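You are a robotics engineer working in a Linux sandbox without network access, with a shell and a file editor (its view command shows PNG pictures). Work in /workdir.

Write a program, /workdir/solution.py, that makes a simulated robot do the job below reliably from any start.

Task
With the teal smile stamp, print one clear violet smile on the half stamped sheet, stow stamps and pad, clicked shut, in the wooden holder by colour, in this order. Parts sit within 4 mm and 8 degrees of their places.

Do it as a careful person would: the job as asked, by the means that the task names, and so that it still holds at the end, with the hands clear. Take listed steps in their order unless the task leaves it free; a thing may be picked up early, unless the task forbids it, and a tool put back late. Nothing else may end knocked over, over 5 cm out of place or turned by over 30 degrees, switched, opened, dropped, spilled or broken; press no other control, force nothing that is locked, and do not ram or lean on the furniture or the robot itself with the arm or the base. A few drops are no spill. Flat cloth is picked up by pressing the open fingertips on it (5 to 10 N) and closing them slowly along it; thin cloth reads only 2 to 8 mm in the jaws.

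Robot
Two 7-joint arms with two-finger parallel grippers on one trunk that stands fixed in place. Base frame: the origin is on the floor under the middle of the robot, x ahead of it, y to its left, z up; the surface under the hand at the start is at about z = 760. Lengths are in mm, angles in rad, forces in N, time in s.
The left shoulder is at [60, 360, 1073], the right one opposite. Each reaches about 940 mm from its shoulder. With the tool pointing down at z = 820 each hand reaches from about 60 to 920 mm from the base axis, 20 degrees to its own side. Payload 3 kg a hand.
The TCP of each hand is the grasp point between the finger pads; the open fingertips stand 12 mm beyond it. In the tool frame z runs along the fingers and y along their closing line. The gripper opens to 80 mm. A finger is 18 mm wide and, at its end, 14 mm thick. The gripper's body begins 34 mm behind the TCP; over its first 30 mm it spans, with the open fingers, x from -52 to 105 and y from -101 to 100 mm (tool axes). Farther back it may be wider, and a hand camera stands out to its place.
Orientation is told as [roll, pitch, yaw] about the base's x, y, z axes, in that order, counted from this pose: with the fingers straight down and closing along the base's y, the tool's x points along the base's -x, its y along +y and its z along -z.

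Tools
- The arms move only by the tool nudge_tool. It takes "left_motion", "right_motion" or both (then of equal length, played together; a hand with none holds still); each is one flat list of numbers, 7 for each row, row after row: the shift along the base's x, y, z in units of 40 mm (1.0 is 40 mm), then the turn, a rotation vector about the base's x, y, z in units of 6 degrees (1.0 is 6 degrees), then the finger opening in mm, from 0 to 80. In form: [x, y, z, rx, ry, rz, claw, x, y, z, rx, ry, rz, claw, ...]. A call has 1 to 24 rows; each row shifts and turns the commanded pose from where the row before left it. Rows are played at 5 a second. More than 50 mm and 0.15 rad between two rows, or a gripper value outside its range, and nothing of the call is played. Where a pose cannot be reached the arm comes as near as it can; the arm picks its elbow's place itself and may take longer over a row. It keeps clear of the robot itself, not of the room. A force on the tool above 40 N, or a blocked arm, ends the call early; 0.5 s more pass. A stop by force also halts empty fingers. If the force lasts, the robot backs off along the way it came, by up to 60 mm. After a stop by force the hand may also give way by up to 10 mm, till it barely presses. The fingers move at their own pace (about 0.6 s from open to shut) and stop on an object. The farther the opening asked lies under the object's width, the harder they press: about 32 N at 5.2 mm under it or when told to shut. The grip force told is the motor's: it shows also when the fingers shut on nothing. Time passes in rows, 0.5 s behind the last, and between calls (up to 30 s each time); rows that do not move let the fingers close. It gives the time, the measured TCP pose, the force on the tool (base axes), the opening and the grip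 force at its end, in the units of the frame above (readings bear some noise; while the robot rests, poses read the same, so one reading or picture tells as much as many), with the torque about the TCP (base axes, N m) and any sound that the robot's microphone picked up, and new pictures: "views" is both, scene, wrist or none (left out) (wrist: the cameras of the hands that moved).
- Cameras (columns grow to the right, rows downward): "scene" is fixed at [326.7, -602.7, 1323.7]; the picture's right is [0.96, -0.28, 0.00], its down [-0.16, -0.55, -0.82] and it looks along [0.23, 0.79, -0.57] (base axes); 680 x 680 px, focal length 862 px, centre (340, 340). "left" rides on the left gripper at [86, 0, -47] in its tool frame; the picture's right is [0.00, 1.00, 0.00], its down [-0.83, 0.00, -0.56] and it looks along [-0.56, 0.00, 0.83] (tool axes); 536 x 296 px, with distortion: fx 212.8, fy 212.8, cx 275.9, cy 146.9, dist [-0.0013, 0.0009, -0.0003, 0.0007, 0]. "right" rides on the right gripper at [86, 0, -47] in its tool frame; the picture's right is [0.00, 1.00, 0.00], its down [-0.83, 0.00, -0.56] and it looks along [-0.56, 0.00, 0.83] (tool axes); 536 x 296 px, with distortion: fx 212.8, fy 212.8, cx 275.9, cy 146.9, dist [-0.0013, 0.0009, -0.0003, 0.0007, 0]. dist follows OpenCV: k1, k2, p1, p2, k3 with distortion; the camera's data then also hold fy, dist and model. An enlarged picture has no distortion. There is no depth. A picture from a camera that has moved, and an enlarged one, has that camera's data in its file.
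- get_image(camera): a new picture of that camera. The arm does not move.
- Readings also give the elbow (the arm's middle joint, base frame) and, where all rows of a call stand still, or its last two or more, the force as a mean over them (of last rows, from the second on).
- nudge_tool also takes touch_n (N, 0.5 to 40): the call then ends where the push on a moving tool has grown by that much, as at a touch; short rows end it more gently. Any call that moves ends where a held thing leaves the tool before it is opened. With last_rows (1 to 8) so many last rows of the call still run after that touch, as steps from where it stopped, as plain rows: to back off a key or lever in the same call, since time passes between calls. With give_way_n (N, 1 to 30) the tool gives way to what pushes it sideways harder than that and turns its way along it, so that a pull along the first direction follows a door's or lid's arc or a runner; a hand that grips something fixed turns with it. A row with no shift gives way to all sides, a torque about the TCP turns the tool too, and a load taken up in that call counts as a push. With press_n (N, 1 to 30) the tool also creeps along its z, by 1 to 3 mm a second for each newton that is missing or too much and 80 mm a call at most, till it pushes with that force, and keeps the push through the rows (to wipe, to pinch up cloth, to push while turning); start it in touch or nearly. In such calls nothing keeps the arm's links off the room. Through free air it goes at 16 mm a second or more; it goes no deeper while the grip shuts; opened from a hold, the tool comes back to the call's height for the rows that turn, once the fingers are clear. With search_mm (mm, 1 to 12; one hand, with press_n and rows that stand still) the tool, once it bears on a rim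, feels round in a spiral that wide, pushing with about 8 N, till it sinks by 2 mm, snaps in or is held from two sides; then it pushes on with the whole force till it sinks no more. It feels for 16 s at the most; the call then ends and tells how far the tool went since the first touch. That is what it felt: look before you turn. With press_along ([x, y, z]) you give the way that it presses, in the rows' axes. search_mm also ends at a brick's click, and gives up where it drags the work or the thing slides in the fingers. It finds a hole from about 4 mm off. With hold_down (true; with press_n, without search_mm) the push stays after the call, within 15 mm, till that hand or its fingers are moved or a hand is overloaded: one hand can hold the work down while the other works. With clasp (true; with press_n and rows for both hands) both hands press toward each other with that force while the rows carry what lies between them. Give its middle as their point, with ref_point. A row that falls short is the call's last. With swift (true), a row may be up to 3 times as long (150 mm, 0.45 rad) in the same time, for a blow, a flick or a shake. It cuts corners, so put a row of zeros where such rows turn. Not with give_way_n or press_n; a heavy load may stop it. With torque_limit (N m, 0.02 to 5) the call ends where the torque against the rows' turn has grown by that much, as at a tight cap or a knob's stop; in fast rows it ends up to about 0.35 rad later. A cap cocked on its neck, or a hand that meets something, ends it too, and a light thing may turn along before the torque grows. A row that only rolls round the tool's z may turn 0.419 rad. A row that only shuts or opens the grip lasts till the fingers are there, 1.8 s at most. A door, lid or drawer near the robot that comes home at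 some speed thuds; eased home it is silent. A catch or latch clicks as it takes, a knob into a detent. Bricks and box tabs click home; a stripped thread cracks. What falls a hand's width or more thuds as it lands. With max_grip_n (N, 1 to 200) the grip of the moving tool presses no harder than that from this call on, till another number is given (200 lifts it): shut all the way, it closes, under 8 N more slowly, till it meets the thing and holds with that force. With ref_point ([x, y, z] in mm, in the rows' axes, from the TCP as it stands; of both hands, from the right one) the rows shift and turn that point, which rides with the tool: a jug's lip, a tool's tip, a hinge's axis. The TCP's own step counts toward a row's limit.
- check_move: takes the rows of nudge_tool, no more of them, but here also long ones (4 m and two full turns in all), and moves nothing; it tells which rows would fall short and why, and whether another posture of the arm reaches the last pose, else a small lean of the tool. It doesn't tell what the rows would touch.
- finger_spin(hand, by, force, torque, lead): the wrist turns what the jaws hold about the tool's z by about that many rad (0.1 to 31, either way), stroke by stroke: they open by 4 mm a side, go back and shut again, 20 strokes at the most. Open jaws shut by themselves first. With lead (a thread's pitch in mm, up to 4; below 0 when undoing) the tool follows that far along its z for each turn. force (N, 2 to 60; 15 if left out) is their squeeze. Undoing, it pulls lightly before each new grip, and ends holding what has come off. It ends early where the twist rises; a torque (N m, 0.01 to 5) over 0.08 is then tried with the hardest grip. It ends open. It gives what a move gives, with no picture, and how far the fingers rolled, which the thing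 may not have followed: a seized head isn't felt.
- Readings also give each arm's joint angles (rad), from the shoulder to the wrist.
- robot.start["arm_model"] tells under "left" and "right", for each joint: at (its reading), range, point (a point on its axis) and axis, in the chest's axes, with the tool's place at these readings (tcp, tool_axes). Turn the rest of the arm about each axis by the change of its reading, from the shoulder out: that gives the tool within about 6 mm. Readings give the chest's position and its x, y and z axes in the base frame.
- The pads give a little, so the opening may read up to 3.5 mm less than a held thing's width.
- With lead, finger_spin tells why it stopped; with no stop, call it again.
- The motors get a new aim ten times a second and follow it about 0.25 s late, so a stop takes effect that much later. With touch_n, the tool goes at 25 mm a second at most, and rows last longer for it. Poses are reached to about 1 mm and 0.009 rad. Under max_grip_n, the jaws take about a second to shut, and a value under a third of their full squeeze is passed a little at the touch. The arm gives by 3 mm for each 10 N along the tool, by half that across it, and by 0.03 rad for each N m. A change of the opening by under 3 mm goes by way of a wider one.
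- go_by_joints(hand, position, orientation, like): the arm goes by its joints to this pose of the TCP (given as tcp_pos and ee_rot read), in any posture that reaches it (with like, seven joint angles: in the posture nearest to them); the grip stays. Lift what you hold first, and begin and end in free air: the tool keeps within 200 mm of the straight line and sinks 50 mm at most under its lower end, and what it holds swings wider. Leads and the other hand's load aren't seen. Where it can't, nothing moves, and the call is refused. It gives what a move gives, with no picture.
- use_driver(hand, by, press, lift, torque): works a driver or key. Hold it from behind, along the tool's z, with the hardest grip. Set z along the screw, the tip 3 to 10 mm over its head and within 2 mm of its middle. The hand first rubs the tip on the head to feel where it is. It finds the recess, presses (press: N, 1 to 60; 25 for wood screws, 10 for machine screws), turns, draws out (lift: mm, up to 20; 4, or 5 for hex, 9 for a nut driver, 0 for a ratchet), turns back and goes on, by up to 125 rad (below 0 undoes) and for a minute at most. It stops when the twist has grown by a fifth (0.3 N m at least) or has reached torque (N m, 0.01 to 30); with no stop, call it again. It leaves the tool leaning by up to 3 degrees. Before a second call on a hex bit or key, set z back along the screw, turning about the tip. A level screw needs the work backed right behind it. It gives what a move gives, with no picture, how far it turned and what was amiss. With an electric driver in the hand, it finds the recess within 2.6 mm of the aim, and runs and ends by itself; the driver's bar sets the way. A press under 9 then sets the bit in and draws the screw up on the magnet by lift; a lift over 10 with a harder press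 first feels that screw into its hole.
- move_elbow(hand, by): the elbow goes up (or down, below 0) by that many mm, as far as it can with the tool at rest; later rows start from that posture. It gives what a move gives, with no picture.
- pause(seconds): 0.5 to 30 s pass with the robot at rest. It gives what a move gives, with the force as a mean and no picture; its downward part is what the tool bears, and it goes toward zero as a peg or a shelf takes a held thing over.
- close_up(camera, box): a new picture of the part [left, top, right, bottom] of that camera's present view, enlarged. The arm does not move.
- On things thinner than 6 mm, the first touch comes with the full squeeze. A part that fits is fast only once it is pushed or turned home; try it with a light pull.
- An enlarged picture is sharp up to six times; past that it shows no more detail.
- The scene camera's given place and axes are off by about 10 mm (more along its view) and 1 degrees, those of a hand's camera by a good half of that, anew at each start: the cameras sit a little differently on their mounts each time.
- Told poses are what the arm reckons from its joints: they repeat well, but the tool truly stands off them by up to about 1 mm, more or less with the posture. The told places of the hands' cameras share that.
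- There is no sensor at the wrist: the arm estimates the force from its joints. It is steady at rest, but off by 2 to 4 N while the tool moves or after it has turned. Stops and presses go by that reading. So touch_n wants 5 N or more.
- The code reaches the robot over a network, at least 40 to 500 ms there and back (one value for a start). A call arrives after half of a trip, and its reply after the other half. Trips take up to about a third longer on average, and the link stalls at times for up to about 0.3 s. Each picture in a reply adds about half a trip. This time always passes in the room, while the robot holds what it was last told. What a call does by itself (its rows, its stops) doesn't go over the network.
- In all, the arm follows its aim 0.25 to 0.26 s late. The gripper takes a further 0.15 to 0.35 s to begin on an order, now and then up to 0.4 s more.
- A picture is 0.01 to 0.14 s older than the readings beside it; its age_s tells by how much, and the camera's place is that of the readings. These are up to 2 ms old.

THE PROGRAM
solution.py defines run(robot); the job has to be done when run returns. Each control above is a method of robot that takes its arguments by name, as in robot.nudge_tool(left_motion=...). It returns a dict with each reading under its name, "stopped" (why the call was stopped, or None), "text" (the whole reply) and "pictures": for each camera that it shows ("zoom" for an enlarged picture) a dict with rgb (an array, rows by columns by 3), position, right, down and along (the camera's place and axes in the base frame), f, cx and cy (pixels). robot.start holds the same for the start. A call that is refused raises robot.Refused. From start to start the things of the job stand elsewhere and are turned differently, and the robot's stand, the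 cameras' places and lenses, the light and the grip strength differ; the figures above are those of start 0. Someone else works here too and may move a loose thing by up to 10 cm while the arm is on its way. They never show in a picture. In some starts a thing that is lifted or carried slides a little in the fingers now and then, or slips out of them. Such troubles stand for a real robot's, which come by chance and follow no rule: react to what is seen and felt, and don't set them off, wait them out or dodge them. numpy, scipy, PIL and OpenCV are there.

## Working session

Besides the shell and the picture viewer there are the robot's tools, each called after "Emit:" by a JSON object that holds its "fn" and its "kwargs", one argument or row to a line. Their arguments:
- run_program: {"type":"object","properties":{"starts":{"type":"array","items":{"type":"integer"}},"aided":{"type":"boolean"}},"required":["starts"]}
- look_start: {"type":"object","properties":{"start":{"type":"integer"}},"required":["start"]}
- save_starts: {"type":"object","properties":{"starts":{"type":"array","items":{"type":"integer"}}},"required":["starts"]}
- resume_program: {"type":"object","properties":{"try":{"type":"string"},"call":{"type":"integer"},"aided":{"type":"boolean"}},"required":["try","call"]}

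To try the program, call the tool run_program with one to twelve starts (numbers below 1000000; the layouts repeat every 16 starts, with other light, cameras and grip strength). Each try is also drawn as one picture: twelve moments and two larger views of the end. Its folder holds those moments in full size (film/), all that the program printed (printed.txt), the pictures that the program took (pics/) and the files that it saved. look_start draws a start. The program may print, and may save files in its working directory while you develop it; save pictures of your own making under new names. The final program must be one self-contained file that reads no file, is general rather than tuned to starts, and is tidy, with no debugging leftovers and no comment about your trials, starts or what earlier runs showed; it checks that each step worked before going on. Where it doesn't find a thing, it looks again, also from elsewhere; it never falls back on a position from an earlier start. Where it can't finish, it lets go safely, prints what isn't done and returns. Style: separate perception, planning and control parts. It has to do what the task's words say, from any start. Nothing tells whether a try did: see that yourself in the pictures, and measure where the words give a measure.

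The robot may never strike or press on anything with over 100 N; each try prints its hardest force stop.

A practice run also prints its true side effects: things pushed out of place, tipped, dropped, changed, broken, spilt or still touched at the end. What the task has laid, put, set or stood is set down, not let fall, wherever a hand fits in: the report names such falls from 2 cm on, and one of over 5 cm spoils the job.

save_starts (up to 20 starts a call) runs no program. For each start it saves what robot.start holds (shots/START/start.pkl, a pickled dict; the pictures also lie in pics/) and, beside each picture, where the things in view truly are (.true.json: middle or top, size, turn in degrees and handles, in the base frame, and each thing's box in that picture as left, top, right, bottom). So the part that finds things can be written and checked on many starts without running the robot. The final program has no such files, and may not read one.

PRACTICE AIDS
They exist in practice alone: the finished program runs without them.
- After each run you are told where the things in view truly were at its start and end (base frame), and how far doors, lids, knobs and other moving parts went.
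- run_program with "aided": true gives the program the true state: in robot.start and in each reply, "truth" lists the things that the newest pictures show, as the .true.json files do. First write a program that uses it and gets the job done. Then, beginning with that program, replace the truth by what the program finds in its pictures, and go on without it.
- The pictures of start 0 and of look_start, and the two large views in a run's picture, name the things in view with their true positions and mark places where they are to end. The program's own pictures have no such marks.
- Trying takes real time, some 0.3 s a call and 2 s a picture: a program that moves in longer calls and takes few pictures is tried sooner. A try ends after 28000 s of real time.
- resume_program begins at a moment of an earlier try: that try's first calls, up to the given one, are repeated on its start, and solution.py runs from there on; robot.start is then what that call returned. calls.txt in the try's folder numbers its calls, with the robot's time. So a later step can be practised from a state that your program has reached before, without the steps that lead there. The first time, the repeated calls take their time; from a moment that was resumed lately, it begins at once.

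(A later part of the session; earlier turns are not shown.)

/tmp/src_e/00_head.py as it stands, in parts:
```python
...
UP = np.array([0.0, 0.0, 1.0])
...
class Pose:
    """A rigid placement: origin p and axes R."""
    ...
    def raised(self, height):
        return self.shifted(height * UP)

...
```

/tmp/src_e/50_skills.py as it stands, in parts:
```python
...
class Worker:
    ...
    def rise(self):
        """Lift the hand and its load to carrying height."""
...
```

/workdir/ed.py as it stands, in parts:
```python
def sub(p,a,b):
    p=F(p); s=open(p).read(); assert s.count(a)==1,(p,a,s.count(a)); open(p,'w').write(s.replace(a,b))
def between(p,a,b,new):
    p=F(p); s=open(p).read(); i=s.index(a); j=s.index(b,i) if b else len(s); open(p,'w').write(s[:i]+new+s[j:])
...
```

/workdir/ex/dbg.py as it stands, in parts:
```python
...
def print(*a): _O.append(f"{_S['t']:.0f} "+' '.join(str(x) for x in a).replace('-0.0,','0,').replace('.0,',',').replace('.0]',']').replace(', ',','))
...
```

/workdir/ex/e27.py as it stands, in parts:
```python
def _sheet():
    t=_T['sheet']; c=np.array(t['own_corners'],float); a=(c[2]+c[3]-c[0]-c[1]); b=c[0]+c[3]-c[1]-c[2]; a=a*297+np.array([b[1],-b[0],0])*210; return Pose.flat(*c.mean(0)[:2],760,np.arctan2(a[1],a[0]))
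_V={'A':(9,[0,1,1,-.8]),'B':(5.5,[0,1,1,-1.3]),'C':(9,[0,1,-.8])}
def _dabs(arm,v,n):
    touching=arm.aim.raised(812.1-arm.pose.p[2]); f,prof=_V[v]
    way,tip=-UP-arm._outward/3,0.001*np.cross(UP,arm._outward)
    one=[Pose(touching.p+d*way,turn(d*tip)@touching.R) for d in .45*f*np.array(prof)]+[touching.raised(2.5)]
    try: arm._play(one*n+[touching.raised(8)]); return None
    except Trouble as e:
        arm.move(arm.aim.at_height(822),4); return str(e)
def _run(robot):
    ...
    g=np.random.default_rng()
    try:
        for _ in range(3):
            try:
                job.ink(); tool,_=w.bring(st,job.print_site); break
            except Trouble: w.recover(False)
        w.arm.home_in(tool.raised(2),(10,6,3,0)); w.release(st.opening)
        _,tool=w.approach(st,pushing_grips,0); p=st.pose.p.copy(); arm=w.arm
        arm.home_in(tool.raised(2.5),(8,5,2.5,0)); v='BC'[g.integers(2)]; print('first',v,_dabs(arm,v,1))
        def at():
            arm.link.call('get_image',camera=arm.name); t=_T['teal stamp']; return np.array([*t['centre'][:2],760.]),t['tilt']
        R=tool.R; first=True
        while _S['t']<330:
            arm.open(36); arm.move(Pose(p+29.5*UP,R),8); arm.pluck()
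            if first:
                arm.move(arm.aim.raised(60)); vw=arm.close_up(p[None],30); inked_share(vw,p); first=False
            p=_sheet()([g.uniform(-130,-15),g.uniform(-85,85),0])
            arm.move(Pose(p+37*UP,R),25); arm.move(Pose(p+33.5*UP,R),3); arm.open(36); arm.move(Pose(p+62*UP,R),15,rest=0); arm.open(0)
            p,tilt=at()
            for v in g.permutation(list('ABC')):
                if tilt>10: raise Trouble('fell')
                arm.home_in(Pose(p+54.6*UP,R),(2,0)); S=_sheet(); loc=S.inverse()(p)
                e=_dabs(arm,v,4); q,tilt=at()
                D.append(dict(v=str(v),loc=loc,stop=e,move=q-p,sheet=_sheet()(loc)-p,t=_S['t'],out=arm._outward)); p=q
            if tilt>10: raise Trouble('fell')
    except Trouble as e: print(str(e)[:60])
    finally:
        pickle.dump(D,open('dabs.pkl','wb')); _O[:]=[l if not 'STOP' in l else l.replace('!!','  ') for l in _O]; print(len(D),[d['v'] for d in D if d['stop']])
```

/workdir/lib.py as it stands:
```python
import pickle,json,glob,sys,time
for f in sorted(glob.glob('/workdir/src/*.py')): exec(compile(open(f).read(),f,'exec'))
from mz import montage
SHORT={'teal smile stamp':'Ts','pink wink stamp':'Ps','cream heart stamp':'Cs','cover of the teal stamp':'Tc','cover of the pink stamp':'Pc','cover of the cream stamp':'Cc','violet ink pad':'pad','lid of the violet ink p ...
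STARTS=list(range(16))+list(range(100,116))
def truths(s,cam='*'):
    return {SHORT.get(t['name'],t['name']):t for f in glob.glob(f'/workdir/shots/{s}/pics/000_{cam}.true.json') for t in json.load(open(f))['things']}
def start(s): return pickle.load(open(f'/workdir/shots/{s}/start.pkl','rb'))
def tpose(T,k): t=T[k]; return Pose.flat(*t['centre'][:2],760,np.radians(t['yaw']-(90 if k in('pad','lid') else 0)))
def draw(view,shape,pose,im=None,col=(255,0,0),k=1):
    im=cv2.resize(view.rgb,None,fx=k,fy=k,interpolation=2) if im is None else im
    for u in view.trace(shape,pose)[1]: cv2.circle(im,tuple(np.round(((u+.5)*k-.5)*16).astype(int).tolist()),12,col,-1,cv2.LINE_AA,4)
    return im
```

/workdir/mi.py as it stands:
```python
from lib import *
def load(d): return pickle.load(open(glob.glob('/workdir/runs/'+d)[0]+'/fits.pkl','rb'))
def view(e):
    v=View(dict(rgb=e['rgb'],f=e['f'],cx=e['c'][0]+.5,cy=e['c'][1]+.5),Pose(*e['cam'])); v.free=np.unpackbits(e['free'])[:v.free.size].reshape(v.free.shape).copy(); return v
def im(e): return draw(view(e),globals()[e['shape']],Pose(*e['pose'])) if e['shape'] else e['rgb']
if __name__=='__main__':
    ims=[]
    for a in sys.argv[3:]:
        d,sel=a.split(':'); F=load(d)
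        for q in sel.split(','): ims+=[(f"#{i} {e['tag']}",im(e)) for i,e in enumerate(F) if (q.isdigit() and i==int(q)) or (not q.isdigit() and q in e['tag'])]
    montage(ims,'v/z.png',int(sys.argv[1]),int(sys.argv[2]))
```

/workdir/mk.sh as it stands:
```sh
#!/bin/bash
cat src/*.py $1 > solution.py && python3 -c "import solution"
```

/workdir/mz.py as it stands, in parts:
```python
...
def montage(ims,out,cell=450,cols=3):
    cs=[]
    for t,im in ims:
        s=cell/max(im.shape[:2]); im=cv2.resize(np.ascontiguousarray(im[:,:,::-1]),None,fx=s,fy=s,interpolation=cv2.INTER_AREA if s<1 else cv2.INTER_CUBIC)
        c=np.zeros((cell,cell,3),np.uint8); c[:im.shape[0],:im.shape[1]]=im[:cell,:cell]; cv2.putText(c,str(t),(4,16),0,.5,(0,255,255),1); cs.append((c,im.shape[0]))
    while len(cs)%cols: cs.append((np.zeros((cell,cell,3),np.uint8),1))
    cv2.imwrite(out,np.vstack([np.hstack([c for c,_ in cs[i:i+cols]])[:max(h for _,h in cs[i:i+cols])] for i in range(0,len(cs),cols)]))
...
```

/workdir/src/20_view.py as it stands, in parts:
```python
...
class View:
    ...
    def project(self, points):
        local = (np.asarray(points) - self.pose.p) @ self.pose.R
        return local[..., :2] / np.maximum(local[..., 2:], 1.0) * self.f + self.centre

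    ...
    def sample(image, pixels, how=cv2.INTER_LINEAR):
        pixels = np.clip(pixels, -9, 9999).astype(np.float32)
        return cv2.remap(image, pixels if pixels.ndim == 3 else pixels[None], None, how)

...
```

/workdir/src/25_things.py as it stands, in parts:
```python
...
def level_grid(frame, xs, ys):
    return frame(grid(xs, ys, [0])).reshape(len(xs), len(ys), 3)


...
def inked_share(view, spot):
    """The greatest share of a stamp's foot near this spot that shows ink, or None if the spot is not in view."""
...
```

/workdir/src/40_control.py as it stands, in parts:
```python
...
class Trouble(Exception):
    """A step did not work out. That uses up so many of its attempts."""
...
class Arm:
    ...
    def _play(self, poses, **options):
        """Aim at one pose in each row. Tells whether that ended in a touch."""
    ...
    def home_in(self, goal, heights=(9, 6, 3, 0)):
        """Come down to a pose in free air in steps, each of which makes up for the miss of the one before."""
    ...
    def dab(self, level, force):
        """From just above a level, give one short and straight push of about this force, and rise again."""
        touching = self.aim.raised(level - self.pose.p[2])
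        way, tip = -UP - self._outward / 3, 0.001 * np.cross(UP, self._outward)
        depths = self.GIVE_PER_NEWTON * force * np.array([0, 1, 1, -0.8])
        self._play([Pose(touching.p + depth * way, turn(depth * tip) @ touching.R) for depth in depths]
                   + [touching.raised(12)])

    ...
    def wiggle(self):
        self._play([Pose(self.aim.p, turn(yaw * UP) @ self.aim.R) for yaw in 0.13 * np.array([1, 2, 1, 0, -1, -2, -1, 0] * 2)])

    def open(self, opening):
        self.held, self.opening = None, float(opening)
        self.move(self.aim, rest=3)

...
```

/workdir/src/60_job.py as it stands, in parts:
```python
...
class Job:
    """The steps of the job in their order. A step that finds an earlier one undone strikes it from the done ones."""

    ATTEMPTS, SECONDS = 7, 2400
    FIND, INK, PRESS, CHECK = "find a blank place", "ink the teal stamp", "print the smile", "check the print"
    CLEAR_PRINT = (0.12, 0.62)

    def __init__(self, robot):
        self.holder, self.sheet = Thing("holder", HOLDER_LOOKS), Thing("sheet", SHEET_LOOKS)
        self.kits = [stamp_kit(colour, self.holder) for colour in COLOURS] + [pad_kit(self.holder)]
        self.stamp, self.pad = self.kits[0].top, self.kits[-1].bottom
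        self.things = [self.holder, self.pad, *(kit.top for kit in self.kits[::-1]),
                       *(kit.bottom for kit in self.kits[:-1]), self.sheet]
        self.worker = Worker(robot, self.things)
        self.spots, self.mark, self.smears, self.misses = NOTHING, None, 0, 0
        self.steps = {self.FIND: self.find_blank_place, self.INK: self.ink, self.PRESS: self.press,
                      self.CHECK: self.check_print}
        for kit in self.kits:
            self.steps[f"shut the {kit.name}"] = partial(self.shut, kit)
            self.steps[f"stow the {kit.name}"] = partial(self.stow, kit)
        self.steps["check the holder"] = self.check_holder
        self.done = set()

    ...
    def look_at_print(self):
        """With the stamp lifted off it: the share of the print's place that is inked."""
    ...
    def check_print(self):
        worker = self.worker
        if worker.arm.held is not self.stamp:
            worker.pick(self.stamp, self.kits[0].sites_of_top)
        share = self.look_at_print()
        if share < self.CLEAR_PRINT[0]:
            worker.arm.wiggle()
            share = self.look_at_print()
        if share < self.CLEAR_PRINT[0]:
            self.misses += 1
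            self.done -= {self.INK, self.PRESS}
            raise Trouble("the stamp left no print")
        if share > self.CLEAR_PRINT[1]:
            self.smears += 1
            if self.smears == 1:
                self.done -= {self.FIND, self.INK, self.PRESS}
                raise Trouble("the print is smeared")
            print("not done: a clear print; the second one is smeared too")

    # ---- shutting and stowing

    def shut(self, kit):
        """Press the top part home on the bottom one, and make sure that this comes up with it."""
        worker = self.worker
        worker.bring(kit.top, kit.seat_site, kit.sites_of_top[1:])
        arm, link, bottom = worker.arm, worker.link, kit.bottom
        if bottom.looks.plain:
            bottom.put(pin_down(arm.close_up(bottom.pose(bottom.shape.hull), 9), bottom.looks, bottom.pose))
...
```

View /workdir/v/y.png

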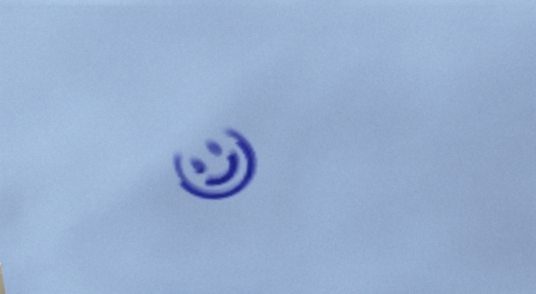

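View /workdir/v/z.png

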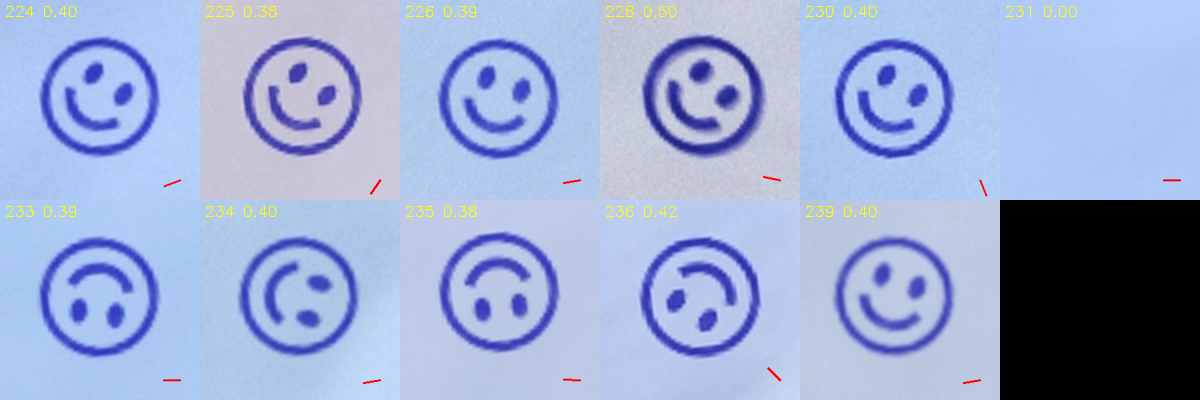

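```bash
cd /workdir; python3 - <<'E'
s=open('ex/e27.py').read()
s=s.replace("_V={'A':(9,[0,1,1,-.8]),'B':(5.5,[0,1,1,-1.3]),'C':(9,[0,1,-.8])}","_V={'M':(1/.45,[-1,0,1,4,-3.2]),'S':(1/.45,[-1.2,-.6,0,.6,1.2,4,-3.2])}")
s=s.replace("v='BC'[g.integers(2)]; print('first',v,_dabs(arm,v,1))","v='MS'[g.integers(2)]; print('first',v,bool(_dabs(arm,v,1)))")
s=s.replace("first=True","first=4").replace("_S['t']<330","_S['t']<270")
s=s.replace("inked_share(vw,p); first=False","inked_share(vw,p); _F[-1].update(mode=str(v),spot=p); first-=1")
s=s.replace("""            for v in g.permutation(list('ABC')):""","""            if first:
                v='M' if v=='S' else 'S'; arm.home_in(Pose(p+54.6*UP,R),(5,2.5,0)); print(v,bool(_dabs(arm,v,1))); p,tilt=at(); continue
            for v in g.permutation(list('MSMS')):""")
s=s.replace("e=_dabs(arm,v,4)","e=_dabs(arm,v,3)").replace("arm._play(one*n+[touching.raised(8)])","arm._play((one*n)[:-1]+[touching.raised(8)])")
s=s.replace("p=_sheet()([g.uniform(-130,-15),g.uniform(-85,85),0])","p=_sheet()([-115,35*first-35,0] if first else [g.uniform(-130,-15),g.uniform(-85,85),0])")
open('ex/e28.py','w').write(s)
E
./mk.sh "ex/dbg.py ex/e28.py"; grep -n -B6 -A6 'left the tool' runs/063_start245/out.txt | cut -c1-150 | head -60; grep -n 'CARRY_HEIGHT' src/*.py
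```

```text
16-23    #12 see pink cover [573.4,241,760] [0,0,0.2] d 1.2 sc 0.98 col 1.00 
17-23    #13 NOT sheet [672.6,-241.3,760] [0,0,7.3] d 5.0 sc 0.00 col 1.00 
18-30    #14 see sheet [674.9,-242.1,760] [0,0,7.3] d 2.7 sc 1.00 col 1.00 
19-30 done: find a blank place
20-30    grip teal stamp ('left',12,[-1,0,32],3)
21-48    #16 see teal stamp [772.3,38.3,760] [0,0,0.2] d 3.2 sc 1.00 col 1.00 
22:63 !! STOP go_by_joints stopped (left hand): the held thing left the tool; the commanded pose is now the measured one
23-66 ink the teal stamp: the teal stamp slipped out of the fingers
24-73    #19 see teal stamp [774.3,38.8,760] [0,0,0.2] d 0.9 sc 0.97 col 1.00 
25-73    grip teal stamp ('left',12,[-1,0,32],3)
26-84    #21 see teal stamp [772.1,37.8,760] [0,0,0.2] d 2.4 sc 1.00 col 1.00 
27-99 SLID #23 False ([-1.1,0,1.5],[0,0,-0])
28-99    #25 see pad [613.3,-75.2,760] [0,0,147.5] d 3.5 sc 1.00 col 0.96 
29-113    touch [0.3,-0.6,-0.3] w 17.9 
30-117    press 11 [610.5,-78.7,804.1] 
31-120 done: ink the teal stamp
32-123    heard thud
33:123 !! STOP go_by_joints stopped (left hand): the held thing left the tool; the commanded pose is now the measured one
34-126 print the smile: the teal stamp slipped out of the fingers
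35-130    #28 see teal stamp [587.1,17.5,774.2] [-180,79,-28.6] d 44.3 sc 0.77 col 0.67 
36-130    #29 see teal stamp [587.1,17.5,774.2] [-180,79,-28.5] d 0.1 sc 0.75 col 0.67 
37-130    #30 see teal stamp [589.7,25.4,774.2] [180,79,-12.7] d 36.5 sc 0.71 col 0.67 
38-130    #31 see teal stamp [585.2,13.7,774.2] [180,79,-35.3] d 12.5 sc 0.69 col 0.67 
39-130    #32 NOT teal stamp [558.9,1.4,760] [0,0,0.2] d 7.4 sc 0.00 col 0.36 
src/35_plan.py:13:CARRY_HEIGHT = 56.0
src/35_plan.py:204:        hovers = p + np.outer(CARRY_HEIGHT + np.maximum(TABLE_TOP - lowest, 0), UP)
src/35_plan.py:247:                + 3 * self.tool_cost(hand, p, R, floor=TABLE_TOP + CARRY_HEIGHT) + self._dislike(q))
src/50_skills.py:53:        missing = TABLE_TOP + CARRY_HEIGHT - points[:, 2].min()
```

Emit:
{"fn": "run_program", "kwargs": {
  "starts": [224,226,228,231,234,235,236,239,240,241],
  "aided": true
}}

```text
start 224: the program ran to its end; ended at 281 s after 206 calls; force stops 0; side effects: none; picture: runs/067_start224/film.png
truly, at the start (base frame, mm): teal smile stamp middle [705.0, 24.0, 780.0], turned -113.0 degrees; half stamped sheet middle [623.0, -241.0, 760.0], its own corners [[463.0, -155.0, 760.0], [489.0, -364.0, 760.0], [784.0, -327.0, 760.0], [758.0, -119.0, 761.0]], 100% lying open; wooden stamp holder middle [682.0, 190.0, 774.0], turned -112.0 degrees; violet ink pad middle [518.0, -93.0, 766.0], turned 100.0 degrees; cover of the teal stamp middle [518.0, 15.0, 763.0], turned 7.0 degrees; cover of the pink stamp middle [505.0, 193.0, 763.0], turned 86.0 degrees; cover of the cream stamp middle [545.0, 95.0, 763.0], turned 87.0 degrees; lid of the violet ink pad middle [692.0, -47.0, 766.0], turned -102.0 degrees; pink wink stamp middle [603.0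, 53.0, 780.0], turned 87.0 degrees; cream heart stamp middle [776.0, 46.0, 780.0], turned -21.0 degrees
truly, at the end (base frame, mm): teal smile stamp middle [508.0, -193.0, 780.0], turned -127.0 degrees; half stamped sheet middle [624.0, -242.0, 760.0], its own corners [[463.0, -156.0, 760.0], [489.0, -365.0, 760.0], [784.0, -328.0, 760.0], [758.0, -119.0, 761.0]], 100% lying open; wooden stamp holder middle [682.0, 190.0, 774.0], turned -112.0 degrees; violet ink pad middle [517.0, -92.0, 766.0], turned 100.0 degrees; cover of the teal stamp middle [518.0, 15.0, 763.0], turned 7.0 degrees; cover of the pink stamp middle [505.0, 193.0, 763.0], turned 86.0 degrees; cover of the cream stamp middle [545.0, 95.0, 763.0], turned 87.0 degrees; lid of the violet ink pad middle [692.0, -47.0, 766.0], turned -102.0 degrees; pink wink stamp middle [603.0, 53.0, 780.0], turned 87.0 degrees; cream heart stamp middle [776.0, 46.0, 780.0], turned -21.0 degrees
89 first M False | 96 inked 0.4 | 109 S False | 116 inked 0.48 | 129 M False | 137 inked 0.05 | 150 S False | 157 inked 0.0 | 281 12 [] | 281 cpu 10

start 226: the program ran to its end; ended at 271 s after 228 calls; force stops 0; side effects: none; picture: runs/067_start226/film.png
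truly, at the start (base frame, mm): teal smile stamp middle [741.0, 19.0, 780.0], turned -98.0 degrees; half stamped sheet middle [673.0, -241.0, 760.0], its own corners [[513.0, -155.0, 760.0], [539.0, -364.0, 760.0], [834.0, -327.0, 760.0], [808.0, -119.0, 761.0]], 100% lying open; wooden stamp holder middle [685.0, 187.0, 774.0], turned -92.0 degrees; violet ink pad middle [645.0, -65.0, 766.0], turned -15.0 degrees; cover of the teal stamp middle [623.0, 36.0, 763.0], turned 74.0 degrees; cover of the pink stamp middle [572.0, 256.0, 763.0], turned 98.0 degrees; cover of the cream stamp middle [558.0, 96.0, 763.0], turned -116.0 degrees; lid of the violet ink pad middle [798.0, -73.0, 766.0], turned -83.0 degrees; pink wink stamp middle [685.0, 38.0, 780.0], turned 44.0 degrees; cream heart stamp middle [874.0, 192.0, 780.0], turned 7.0 degrees
truly, at the end (base frame, mm): teal smile stamp middle [632.0, -256.0, 780.0], turned -114.0 degrees; half stamped sheet middle [673.0, -241.0, 760.0], its own corners [[513.0, -155.0, 760.0], [539.0, -364.0, 760.0], [834.0, -327.0, 760.0], [808.0, -119.0, 761.0]], 100% lying open; wooden stamp holder middle [685.0, 187.0, 774.0], turned -92.0 degrees; violet ink pad middle [645.0, -65.0, 766.0], turned -15.0 degrees; cover of the teal stamp middle [623.0, 36.0, 763.0], turned 74.0 degrees; cover of the pink stamp middle [572.0, 256.0, 763.0], turned 98.0 degrees; cover of the cream stamp middle [558.0, 96.0, 763.0], turned -116.0 degrees; lid of the violet ink pad middle [798.0, -73.0, 766.0], turned -83.0 degrees; pink wink stamp middle [685.0, 38.0, 780.0], turned 44.0 degrees; cream heart stamp middle [874.0, 192.0, 780.0], turned 7.0 degrees
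44 SLID #19 False ([0.9,0,-0.2],[0,-2,0]) | 63 SLID #23 False ([-0.8,0,0.4],[0,2,0]) | 136 first M False | 143 inked 0.4 | 155 S False | 161 inked 0.29 | 172 M False | 179 inked 0.27 | 191 S False | 198 inked 0.41 | 271 8 [] | 271 cpu 18

start 228: the program ran to its end; ended at 305 s after 237 calls; force stops 0; side effects: none; picture: runs/067_start228/film.png
truly, at the start (base frame, mm): teal smile stamp middle [748.0, -117.0, 780.0], turned -100.0 degrees; half stamped sheet middle [673.0, -441.0, 760.0], its own corners [[513.0, -355.0, 760.0], [539.0, -564.0, 760.0], [834.0, -527.0, 760.0], [808.0, -319.0, 761.0]], 100% lying open; wooden stamp holder middle [738.0, 39.0, 774.0], turned 142.0 degrees; violet ink pad middle [608.0, -252.0, 766.0], turned -59.0 degrees; cover of the teal stamp middle [597.0, -132.0, 763.0], turned -65.0 degrees; cover of the pink stamp middle [586.0, 11.0, 763.0], turned 53.0 degrees; cover of the cream stamp middle [660.0, -160.0, 763.0], turned -167.0 degrees; lid of the violet ink pad middle [820.0, -262.0, 766.0], turned -81.0 degrees; pink wink stamp middle [690.0, -96.0, 780.0], turned -25.0 degrees; cream heart stamp middle [795.0, -138.0, 780.0], turned -118.0 degrees
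truly, at the end (base frame, mm): teal smile stamp middle [648.0, -378.0, 780.0], turned -136.0 degrees; half stamped sheet middle [673.0, -441.0, 760.0], its own corners [[513.0, -355.0, 760.0], [539.0, -564.0, 760.0], [834.0, -527.0, 760.0], [808.0, -319.0, 761.0]], 100% lying open; wooden stamp holder middle [738.0, 39.0, 774.0], turned 142.0 degrees; violet ink pad middle [608.0, -252.0, 766.0], turned -59.0 degrees; cover of the teal stamp middle [597.0, -132.0, 763.0], turned -65.0 degrees; cover of the pink stamp middle [586.0, 11.0, 763.0], turned 53.0 degrees; cover of the cream stamp middle [660.0, -160.0, 763.0], turned -167.0 degrees; lid of the violet ink pad middle [820.0, -262.0, 766.0], turned -81.0 degrees; pink wink stamp middle [690.0, -96.0, 780.0], turned -25.0 degrees; cream heart stamp middle [795.0, -138.0, 780.0], turned -118.0 degrees
87 first M False | 94 inked 0.39 | 106 S False | 113 inked 0.28 | 124 M False | 132 inked 0.22 | 143 S False | 150 inked 0.39 | 305 16 [] | 305 cpu 12

start 231: the program ran to its end; ended at 274 s after 224 calls; force stops 0; side effects: none; picture: runs/067_start231/film.png
truly, at the start (base frame, mm): teal smile stamp middle [754.0, -72.0, 780.0], turned -86.0 degrees; half stamped sheet middle [673.0, -341.0, 760.0], its own corners [[513.0, -255.0, 760.0], [539.0, -464.0, 760.0], [834.0, -427.0, 760.0], [808.0, -219.0, 761.0]], 100% lying open; wooden stamp holder middle [717.0, 141.0, 774.0], turned 128.0 degrees; violet ink pad middle [607.0, -150.0, 766.0], turned -95.0 degrees; cover of the teal stamp middle [544.0, -67.0, 763.0], turned 114.0 degrees; cover of the pink stamp middle [558.0, 126.0, 763.0], turned 139.0 degrees; cover of the cream stamp middle [545.0, 17.0, 763.0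], turned -161.0 degrees; lid of the violet ink pad middle [812.0, -150.0, 766.0], turned -103.0 degrees; pink wink stamp middle [696.0, -58.0, 780.0], turned 9.0 degrees; cream heart stamp middle [848.0, -41.0, 780.0], turned -140.0 degrees
truly, at the end (base frame, mm): teal smile stamp middle [602.0, -270.0, 780.0], turned -94.0 degrees; half stamped sheet middle [674.0, -342.0, 760.0], its own corners [[513.0, -256.0, 760.0], [540.0, -465.0, 760.0], [834.0, -428.0, 760.0], [808.0, -219.0, 761.0]], 100% lying open; wooden stamp holder middle [717.0, 141.0, 774.0], turned 128.0 degrees; violet ink pad middle [607.0, -150.0, 766.0], turned -95.0 degrees; cover of the teal stamp middle [544.0, -67.0, 763.0], turned 114.0 degrees; cover of the pink stamp middle [558.0, 126.0, 763.0], turned 139.0 degrees; cover of the cream stamp middle [545.0, 17.0, 763.0], turned -161.0 degrees; lid of the violet ink pad middle [812.0, -150.0, 766.0], turned -103.0 degrees; pink wink stamp middle [696.0, -58.0, 780.0], turned 9.0 degrees; cream heart stamp middle [848.0, -41.0, 780.0], turned -140.0 degrees
92 SLID #31 False ([0.2,0.1,-1.4],[0,1,0]) | 134 first M False | 140 inked 0.4 | 153 S False | 160 inked 0.29 | 172 M False | 179 inked 0.28 | 191 S False | 198 inked 0.41 | 274 8 [] | 274 cpu 16

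start 234: the program ran to its end; ended at 294 s after 205 calls; force stops 0; side effects: none; picture: runs/067_start234/film.png
truly, at the start (base frame, mm): teal smile stamp middle [741.0, 37.0, 780.0], turned -174.0 degrees; half stamped sheet middle [673.0, -241.0, 760.0], its own corners [[513.0, -155.0, 760.0], [539.0, -364.0, 760.0], [834.0, -327.0, 760.0], [808.0, -119.0, 761.0]], 100% lying open; wooden stamp holder middle [694.0, 162.0, 774.0], turned -95.0 degrees; violet ink pad middle [633.0, -59.0, 766.0], turned -105.0 degrees; cover of the teal stamp middle [596.0, 26.0, 763.0], turned -83.0 degrees; cover of the pink stamp middle [671.0, 281.0, 763.0], turned -6.0 degrees; cover of the cream stamp middle [541.0, 13.0, 763.0], turned 55.0 degrees; lid of the violet ink pad middle [789.0, -59.0, 766.0], turned -99.0 degrees; pink wink stamp middle [683.0, 44.0, 780.0], turned 17.0 degrees; cream heart stamp middle [813.0, 57.0, 780.0], turned 179.0 degrees
truly, at the end (base frame, mm): teal smile stamp middle [574.0, -170.0, 780.0], turned 165.0 degrees; half stamped sheet middle [673.0, -241.0, 760.0], its own corners [[513.0, -155.0, 760.0], [539.0, -364.0, 760.0], [834.0, -327.0, 760.0], [808.0, -119.0, 761.0]], 100% lying open; wooden stamp holder middle [694.0, 162.0, 774.0], turned -95.0 degrees; violet ink pad middle [633.0, -59.0, 766.0], turned -105.0 degrees; cover of the teal stamp middle [596.0, 26.0, 763.0], turned -83.0 degrees; cover of the pink stamp middle [671.0, 281.0, 763.0], turned -6.0 degrees; cover of the cream stamp middle [541.0, 13.0, 763.0], turned 55.0 degrees; lid of the violet ink pad middle [789.0, -59.0, 766.0], turned -99.0 degrees; pink wink stamp middle [683.0, 44.0, 780.0], turned 17.0 degrees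; cream heart stamp middle [813.0, 57.0, 780.0], turned 179.0 degrees
94 first S False | 101 inked 0.39 | 115 M False | 123 inked 0.28 | 137 S False | 144 inked 0.05 | 158 M False | 166 inked 0.0 | 294 12 [] | 294 cpu 12

start 235: the program ran to its end; ended at 272 s after 210 calls; force stops 0; side effects: none; picture: runs/067_start235/film.png
truly, at the start (base frame, mm): teal smile stamp middle [751.0, -72.0, 780.0], turned 130.0 degrees; half stamped sheet middle [673.0, -341.0, 760.0], its own corners [[513.0, -255.0, 760.0], [539.0, -464.0, 760.0], [834.0, -427.0, 760.0], [808.0, -219.0, 761.0]], 100% lying open; wooden stamp holder middle [781.0, 81.0, 774.0], turned 90.0 degrees; violet ink pad middle [571.0, -167.0, 766.0], turned -136.0 degrees; cover of the teal stamp middle [586.0, -60.0, 763.0], turned -38.0 degrees; cover of the pink stamp middle [550.0, 147.0, 763.0], turned 96.0 degrees; cover of the cream stamp middle [585.0, 19.0, 763.0], turned -99.0 degrees; lid of the violet ink pad middle [745.0, -166.0, 766.0], turned 70.0 degrees; pink wink stamp middle [665.0, -85.0, 780.0], turned 13.0 degrees; cream heart stamp middle [875.0, -75.0, 780.0], turned -78.0 degrees
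truly, at the end (base frame, mm): teal smile stamp middle [548.0, -379.0, 780.0], turned 98.0 degrees; half stamped sheet middle [673.0, -341.0, 760.0], its own corners [[513.0, -255.0, 760.0], [539.0, -464.0, 760.0], [834.0, -427.0, 760.0], [808.0, -219.0, 761.0]], 100% lying open; wooden stamp holder middle [781.0, 81.0, 774.0], turned 90.0 degrees; violet ink pad middle [571.0, -167.0, 766.0], turned -136.0 degrees; cover of the teal stamp middle [586.0, -60.0, 763.0], turned -38.0 degrees; cover of the pink stamp middle [550.0, 147.0, 763.0], turned 96.0 degrees; cover of the cream stamp middle [585.0, 19.0, 763.0], turned -99.0 degrees; lid of the violet ink pad middle [745.0, -166.0, 766.0], turned 70.0 degrees; pink wink stamp middle [665.0, -85.0, 780.0], turned 13.0 degrees; cream heart stamp middle [875.0, -75.0, 780.0], turned -78.0 degrees
90 first M False | 97 inked 0.38 | 109 S False | 116 inked 0.27 | 128 M False | 135 inked 0.26 | 148 S False | 155 inked 0.38 | 272 12 [] | 272 cpu 12

start 236: the program ran to its end; ended at 279 s after 228 calls; force stops 0; side effects: none; picture: runs/067_start236/film.png
truly, at the start (base frame, mm): teal smile stamp middle [732.0, 208.0, 780.0], turned 91.0 degrees; half stamped sheet middle [623.0, -91.0, 760.0], its own corners [[463.0, -5.0, 760.0], [489.0, -214.0, 760.0], [784.0, -177.0, 760.0], [758.0, 31.0, 761.0]], 100% lying open; wooden stamp holder middle [710.0, 343.0, 774.0], turned -148.0 degrees; violet ink pad middle [553.0, 96.0, 766.0], turned -98.0 degrees; cover of the teal stamp middle [527.0, 169.0, 763.0], turned -170.0 degrees; cover of the pink stamp middle [497.0, 273.0, 763.0], turned -142.0 degrees; cover of the cream stamp middle [552.0, 271.0, 763.0], turned 29.0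 degrees; lid of the violet ink pad middle [723.0, 112.0, 766.0], turned -89.0 degrees; pink wink stamp middle [625.0, 195.0, 780.0], turned -13.0 degrees; cream heart stamp middle [880.0, 225.0, 780.0], turned 102.0 degrees
truly, at the end (base frame, mm): teal smile stamp middle [583.0, -117.0, 780.0], turned 58.0 degrees; half stamped sheet middle [623.0, -91.0, 760.0], its own corners [[463.0, -5.0, 760.0], [489.0, -214.0, 760.0], [784.0, -177.0, 760.0], [758.0, 31.0, 761.0]], 100% lying open; wooden stamp holder middle [710.0, 343.0, 774.0], turned -148.0 degrees; violet ink pad middle [553.0, 96.0, 766.0], turned -98.0 degrees; cover of the teal stamp middle [527.0, 169.0, 763.0], turned -170.0 degrees; cover of the pink stamp middle [497.0, 273.0, 763.0], turned -142.0 degrees; cover of the cream stamp middle [552.0, 271.0, 763.0], turned 29.0 degrees; lid of the violet ink pad middle [723.0, 112.0, 766.0], turned -89.0 degrees; pink wink stamp middle [625.0, 195.0, 780.0], turned -13.0 degrees; cream heart stamp middle [880.0, 225.0, 780.0], turned 102.0 degrees
97 first S False | 104 inked 0.42 | 116 M False | 123 inked 0.3 | 136 S False | 143 inked 0.06 | 155 M False | 162 inked 0.0 | 279 12 [] | 279 cpu 14

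start 239: the program ran to its end; ended at 292 s after 215 calls; force stops 1, the hardest at 40 N; side effects: none; picture: runs/067_start239/film.png
truly, at the start (base frame, mm): teal smile stamp middle [697.0, 23.0, 780.0], turned -87.0 degrees; half stamped sheet middle [623.0, -241.0, 760.0], its own corners [[463.0, -155.0, 760.0], [489.0, -364.0, 760.0], [784.0, -327.0, 760.0], [758.0, -119.0, 761.0]], 100% lying open; wooden stamp holder middle [701.0, 230.0, 774.0], turned -10.0 degrees; violet ink pad middle [577.0, -68.0, 766.0], turned -112.0 degrees; cover of the teal stamp middle [544.0, 18.0, 763.0], turned -90.0 degrees; cover of the pink stamp middle [532.0, 209.0, 763.0], turned -99.0 degrees; cover of the cream stamp middle [551.0, 91.0, 763.0], turned -61.0 degrees; lid of the violet ink pad middle [734.0, -78.0, 766.0], turned -98.0 degrees; pink wink stamp middle [640.0, 49.0, 780.0], turned -62.0 degrees; cream heart stamp middle [753.0, 66.0, 780.0], turned -115.0 degrees
truly, at the end (base frame, mm): teal smile stamp middle [533.0, -301.0, 780.0], turned -117.0 degrees; half stamped sheet middle [623.0, -233.0, 760.0], its own corners [[471.0, -133.0, 760.0], [477.0, -343.0, 760.0], [774.0, -334.0, 760.0], [768.0, -124.0, 761.0]], 100% lying open; wooden stamp holder middle [701.0, 230.0, 774.0], turned -10.0 degrees; violet ink pad middle [576.0, -68.0, 766.0], turned -112.0 degrees; cover of the teal stamp middle [544.0, 18.0, 763.0], turned -90.0 degrees; cover of the pink stamp middle [532.0, 209.0, 763.0], turned -99.0 degrees; cover of the cream stamp middle [551.0, 91.0, 763.0], turned -61.0 degrees; lid of the violet ink pad middle [734.0, -78.0, 766.0], turned -98.0 degrees; pink wink stamp middle [640.0, 49.0,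 780.0], turned -62.0 degrees; cream heart stamp middle [753.0, 66.0, 780.0], turned -115.0 degrees
98 first M False | 105 inked 0.4 | 120 S True | 128 inked 0.0 | 141 M False | 148 inked 0.27 | 161 S False | 168 inked 0.03 | 291 12 [] | 291 cpu 12

start 240: the program ran to its end; ended at 316 s after 216 calls; force stops 0; side effects: none; picture: runs/067_start240/film.png
truly, at the start (base frame, mm): teal smile stamp middle [705.0, 24.0, 780.0], turned -113.0 degrees; half stamped sheet middle [623.0, -241.0, 760.0], its own corners [[463.0, -155.0, 760.0], [489.0, -364.0, 760.0], [784.0, -327.0, 760.0], [758.0, -119.0, 761.0]], 100% lying open; wooden stamp holder middle [682.0, 190.0, 774.0], turned -112.0 degrees; violet ink pad middle [518.0, -93.0, 766.0], turned 100.0 degrees; cover of the teal stamp middle [518.0, 15.0, 763.0], turned 7.0 degrees; cover of the pink stamp middle [505.0, 193.0, 763.0], turned 86.0 degrees; cover of the cream stamp middle [545.0, 95.0, 763.0], turned 87.0 degrees; lid of the violet ink pad middle [692.0, -47.0, 766.0], turned -102.0 degrees; pink wink stamp middle [603.0, 53.0, 780.0], turned 87.0 degrees; cream heart stamp middle [776.0, 46.0, 780.0], turned -21.0 degrees
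truly, at the end (base frame, mm): teal smile stamp middle [612.0, -323.0, 780.0], turned -138.0 degrees; half stamped sheet middle [623.0, -241.0, 760.0], its own corners [[463.0, -155.0, 760.0], [489.0, -364.0, 760.0], [784.0, -327.0, 760.0], [758.0, -119.0, 761.0]], 100% lying open; wooden stamp holder middle [682.0, 190.0, 774.0], turned -112.0 degrees; violet ink pad middle [518.0, -93.0, 766.0], turned 100.0 degrees; cover of the teal stamp middle [518.0, 15.0, 763.0], turned 7.0 degrees; cover of the pink stamp middle [505.0, 193.0, 763.0], turned 86.0 degrees; cover of the cream stamp middle [545.0, 95.0, 763.0], turned 87.0 degrees; lid of the violet ink pad middle [692.0, -47.0, 766.0], turned -102.0 degrees; pink wink stamp middle [603.0, 53.0, 780.0], turned 87.0 degrees; cream heart stamp middle [776.0, 46.0, 780.0], turned -21.0 degrees
112 first S False | 119 inked 0.39 | 133 M False | 141 inked 0.29 | 156 S False | 164 inked 0.23 | 177 M False | 185 inked 0.39 | 315 12 [] | 315 cpu 12

start 241: the program ran to its end; ended at 303 s after 208 calls; force stops 0; side effects: none; picture: runs/067_start241/film.png
truly, at the start (base frame, mm): teal smile stamp middle [789.0, -122.0, 780.0], turned -82.0 degrees; half stamped sheet middle [723.0, -391.0, 760.0], its own corners [[563.0, -305.0, 760.0], [589.0, -514.0, 760.0], [884.0, -477.0, 760.0], [858.0, -269.0, 761.0]], 100% lying open; wooden stamp holder middle [762.0, 31.0, 774.0], turned -88.0 degrees; violet ink pad middle [658.0, -233.0, 766.0], turned -78.0 degrees; cover of the teal stamp middle [657.0, -111.0, 763.0], turned -172.0 degrees; cover of the pink stamp middle [630.0, -20.0, 763.0], turned 22.0 degrees; cover of the cream stamp middle [596.0, -127.0, 763.0], turned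 77.0 degrees; lid of the violet ink pad middle [798.0, -207.0, 766.0], turned -108.0 degrees; pink wink stamp middle [705.0, -128.0, 780.0], turned 40.0 degrees; cream heart stamp middle [889.0, -113.0, 780.0], turned 9.0 degrees
truly, at the end (base frame, mm): teal smile stamp middle [641.0, -355.0, 780.0], turned -103.0 degrees; half stamped sheet middle [723.0, -391.0, 760.0], its own corners [[563.0, -306.0, 760.0], [589.0, -514.0, 760.0], [884.0, -477.0, 760.0], [858.0, -269.0, 761.0]], 100% lying open; wooden stamp holder middle [762.0, 31.0, 774.0], turned -88.0 degrees; violet ink pad middle [658.0, -232.0, 766.0], turned -78.0 degrees; cover of the teal stamp middle [657.0, -111.0, 763.0], turned -172.0 degrees; cover of the pink stamp middle [630.0, -20.0, 763.0], turned 22.0 degrees; cover of the cream stamp middle [596.0, -127.0, 763.0], turned 77.0 degrees; lid of the violet ink pad middle [798.0, -207.0, 766.0], turned -108.0 degrees; pink wink stamp middle [705.0, -128.0, 780.0], turned 40.0 degrees; cream heart stamp middle [889.0, -113.0, 780.0], turned 9.0 degrees
101 first M False | 108 inked 0.39 | 123 S False | 131 inked 0.28 | 145 M False | 152 inked 0.25 | 166 S False | 174 inked 0.39 | 303 12 [] | 303 cpu 10
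```

```bash
cd /workdir; cat > t52.py <<'E'
from mi import *
ims=[]
for k in (0,1):
  for dd in sorted(glob.glob('runs/067_*')):
    F=[e for e in pickle.load(open(dd+'/fits.pkl','rb')) if 'smile' in e['tag']]
    e=F[k]; spot=e['spot']; v=view(e)
    st=np.arange(-15,15,.1); cells=level_grid(Pose(spot),-st,-st)
    im_=v.sample(v.rgb,v.project(cells),cv2.INTER_CUBIC); im_=np.clip(im_*(200/np.median(im_)),0,255).astype(np.uint8)
    ims.append((dd.split('start')[1]+' '+e['mode']+str(k),im_))
montage(ims,'v/z.png',200,5)
E
python3 t52.py; grep -B3 -A3 STOP runs/067_start239/out.txt | cut -c1-200; python3 - <<'E'
import pickle
for e in pickle.load(open('/workdir/runs/067_start239/fits.pkl','rb'))[-8:]:
    t=e['truth']; print(e['tag'],t['sheet']['own_corners'][0],t['teal stamp']['centre'],t['teal stamp']['tilt'])
E
```

```text
88    #29 see teal stamp [520.3,-242.2,760] [0,0,11.3] d 0.1 sc 0.99 col 0.86 ([521,-242,780],-110,0)
98 first M False
105 inked 0.4
118    STOP nudge_tool stopped in row 4 (right hand): the force on the tool passed its limit at 40 N (the readings are from after the stop); the commanded pose is now the measured one
120 S True
128 inked 0.0
141 M False
75 held [463.0, -155.0, 760.0] [521.0, -242.0, 804.0] 0
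88 wide [463.0, -155.0, 760.0] [521.0, -242.0, 780.0] 0
88 teal stamp [463.0, -155.0, 760.0] [521.0, -242.0, 780.0] 0
91 wide [463.0, -155.0, 760.0] [521.0, -242.0, 780.0] 0
105 smile [463.0, -155.0, 760.0] [520.0, -242.0, 846.0] 0
128 smile [464.0, -158.0, 760.0] [503.0, -186.0, 847.0] 0
148 smile [464.0, -158.0, 760.0] [505.0, -222.0, 843.0] 1
168 smile [473.0, -128.0, 760.0] [510.0, -257.0, 846.0] 0
```

View /workdir/v/z.png

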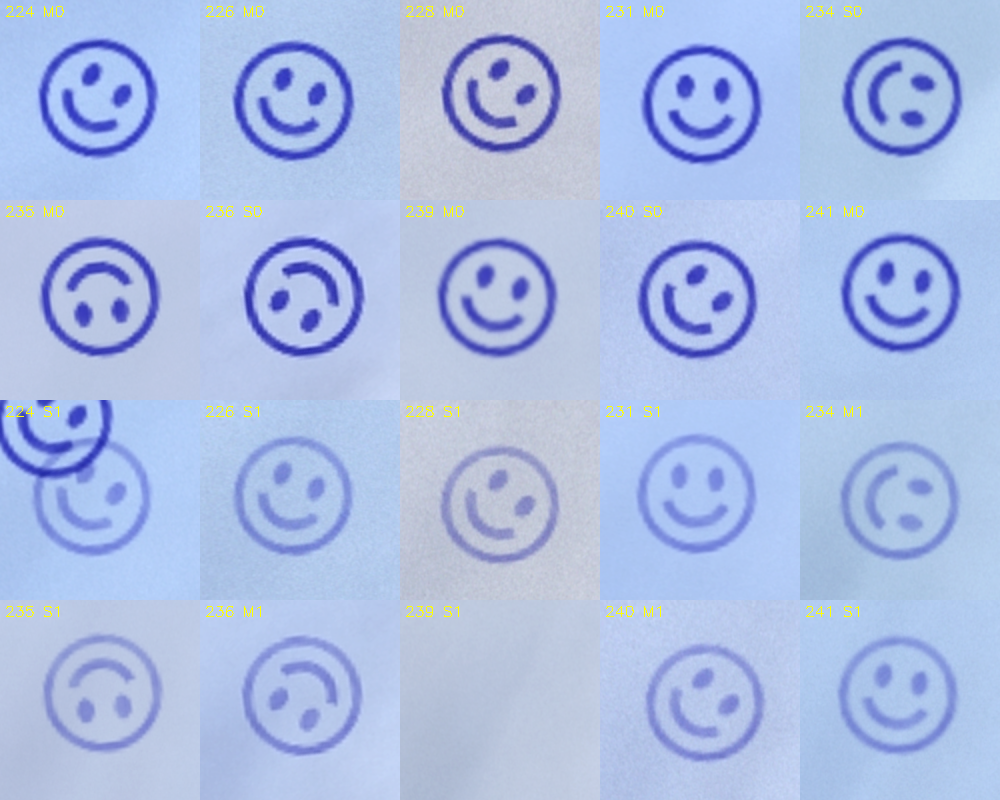

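```bash
cd /workdir; cat > /tmp/e1.py <<'E'
from ed import *
sub('40','''        """From just above a level, give one short and straight push of about this force, and rise again."""''','''        """From just above a level, touch it gently, give one short and straight push of about this force, and rise."""''')
sub('40','''        depths = self.GIVE_PER_NEWTON * force * np.array([0, 1, 1, -0.8])
''','''        depths = (-1, 0, 1, self.GIVE_PER_NEWTON * force, -3.2)
''')
sub('60','''    CLEAR_PRINT = (0.12, 0.62)
''','''    NO_PRINT, CLEAR_PRINT = 0.12, (0.3, 0.62)  # Inked shares of the stamp's foot.
''')
between('60','''        if share < self.CLEAR_PRINT[0]:
            worker.arm.wiggle()''','''    # ---- shutting and stowing''','''        if share < self.CLEAR_PRINT[0]:
            worker.arm.wiggle()
            share = max(share, self.look_at_print())
        if share < self.NO_PRINT:
            self.misses += 1
            self.done -= {self.INK, self.PRESS}
            raise Trouble("the stamp left no print")
        if not self.CLEAR_PRINT[0] <= share <= self.CLEAR_PRINT[1]:
            self.spoilt += 1
            if self.spoilt == 1:
                self.done -= {self.FIND, self.INK, self.PRESS}
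                raise Trouble("the print is patchy or smeared")
            print("not done: a clear print; the second one is patchy or smeared too")

''')
sub('60','self.smears, self.misses','self.spoilt, self.misses')
E
cat ed.py; PYTHONPATH=. python3 /tmp/e1.py; sed -n '/def check_print/,/def shut/p' src/60_job.py; sed -n '40,400p' runs/063_start245/out.txt | grep -v ' NOT ' | cut -c1-130 | head -50; python3 mi.py 400 3 063_start245:27,28,30 063_start237:22,27
```

```text
def sub(p,a,b):
    p=F(p); s=open(p).read(); assert s.count(a)==1,(p,a,s.count(a)); open(p,'w').write(s.replace(a,b))
def between(p,a,b,new):
    p=F(p); s=open(p).read(); i=s.index(a); j=s.index(b,i) if b else len(s); open(p,'w').write(s[:i]+new+s[j:])
def F(n):
    import glob; return glob.glob(f'/workdir/src/{n}_*')[0] if len(n)==2 else n
    def check_print(self):
        worker = self.worker
        if worker.arm.held is not self.stamp:
            worker.pick(self.stamp, self.kits[0].sites_of_top)
        share = self.look_at_print()
        if share < self.CLEAR_PRINT[0]:
            worker.arm.wiggle()
            share = max(share, self.look_at_print())
        if share < self.NO_PRINT:
            self.misses += 1
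            self.done -= {self.INK, self.PRESS}
            raise Trouble("the stamp left no print")
        if not self.CLEAR_PRINT[0] <= share <= self.CLEAR_PRINT[1]:
            self.spoilt += 1
            if self.spoilt == 1:
                self.done -= {self.FIND, self.INK, self.PRESS}
                raise Trouble("the print is patchy or smeared")
            print("not done: a clear print; the second one is patchy or smeared too")

    # ---- shutting and stowing

    def shut(self, kit):
130    #34 see teal stamp [584.2,13.5,774.2] [180,79,-34.1] d 18.9 sc 0.73 col 0.70 
130    #35 see teal stamp [589.8,26.3,774.2] [180,79,-11.5] d 14.0 sc 0.73 col 0.67 
130    #36 see teal stamp [586.9,17.1,774.2] [-180,79,-29.4] d 44.3 sc 0.75 col 0.68 
130    #37 see teal stamp [587.3,17.8,774.2] [-180,79,-28.1] d 0.7 sc 0.80 col 0.69 
130    #38 see teal stamp [589.6,24.9,774.2] [180,79,-13.4] d 36.2 sc 0.71 col 0.67 
130    #39 see teal stamp [585,13.3,774.2] [180,79,-36] d 12.5 sc 0.71 col 0.67 
130    #41 see teal stamp [585.7,41.5,774.2] [-180,79,19.9] d 29.7 sc 0.52 col 1.00 
130    #42 see teal stamp [585.6,14.5,778.4] [-152.6,71.6,-4] d 19.7 sc 0.87 col 0.99 
130    #43 see teal stamp [584.3,12.5,778.4] [-152.6,71.6,-7.9] d 2.4 sc 0.74 col 0.80 
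130    #44 see teal stamp [589.3,23.4,774.2] [-180,79,-16.2] d 39.0 sc 0.73 col 0.67 
130    #45 see teal stamp [589.6,25,774.2] [-180,79,-13.5] d 36.2 sc 0.71 col 0.67 
130    #46 see teal stamp [587.2,17.7,774.2] [-180,79,-28.3] d 7.7 sc 0.82 col 0.68 
170    #56 see teal stamp [578.9,34.4,774.2] [180,79,14.9] d 7.0 sc 0.52 col 0.78 
247    #90 see teal stamp [565.3,31,774.2] [-180,79,179.7] d 8.1 sc 0.55 col 1.00 
325    #113 see teal stamp [567.2,26.1,774.2] [180,79,-65.2] d 22.5 sc 0.77 col 1.00 
325    #114 see teal stamp [566.5,25.9,774.2] [180,79,-70.1] d 0.7 sc 0.67 col 1.00 
325    #117 see teal stamp [567.1,26.1,774.2] [-180,79,-65.5] d 34.8 sc 0.75 col 1.00 
325    #118 see teal stamp [564.4,25.4,774.2] [-180,79,-82.2] d 2.8 sc 0.73 col 1.00 
438 print the smile: not found: teal stamp
447    #177 see teal cover [562.9,35.6,760] [0,0,0.2] d 1.2 sc 1.00 col 1.00 
770 print the smile: not found: teal stamp
779 taking the hands away: the robot refused go_by_joints: it found no way there; nothing moved
784 not done: print the smile,check the print,shut the teal stamp,stow the teal stamp,shut the pink stamp,stow the pink stamp,shut
784 cpu 339
```

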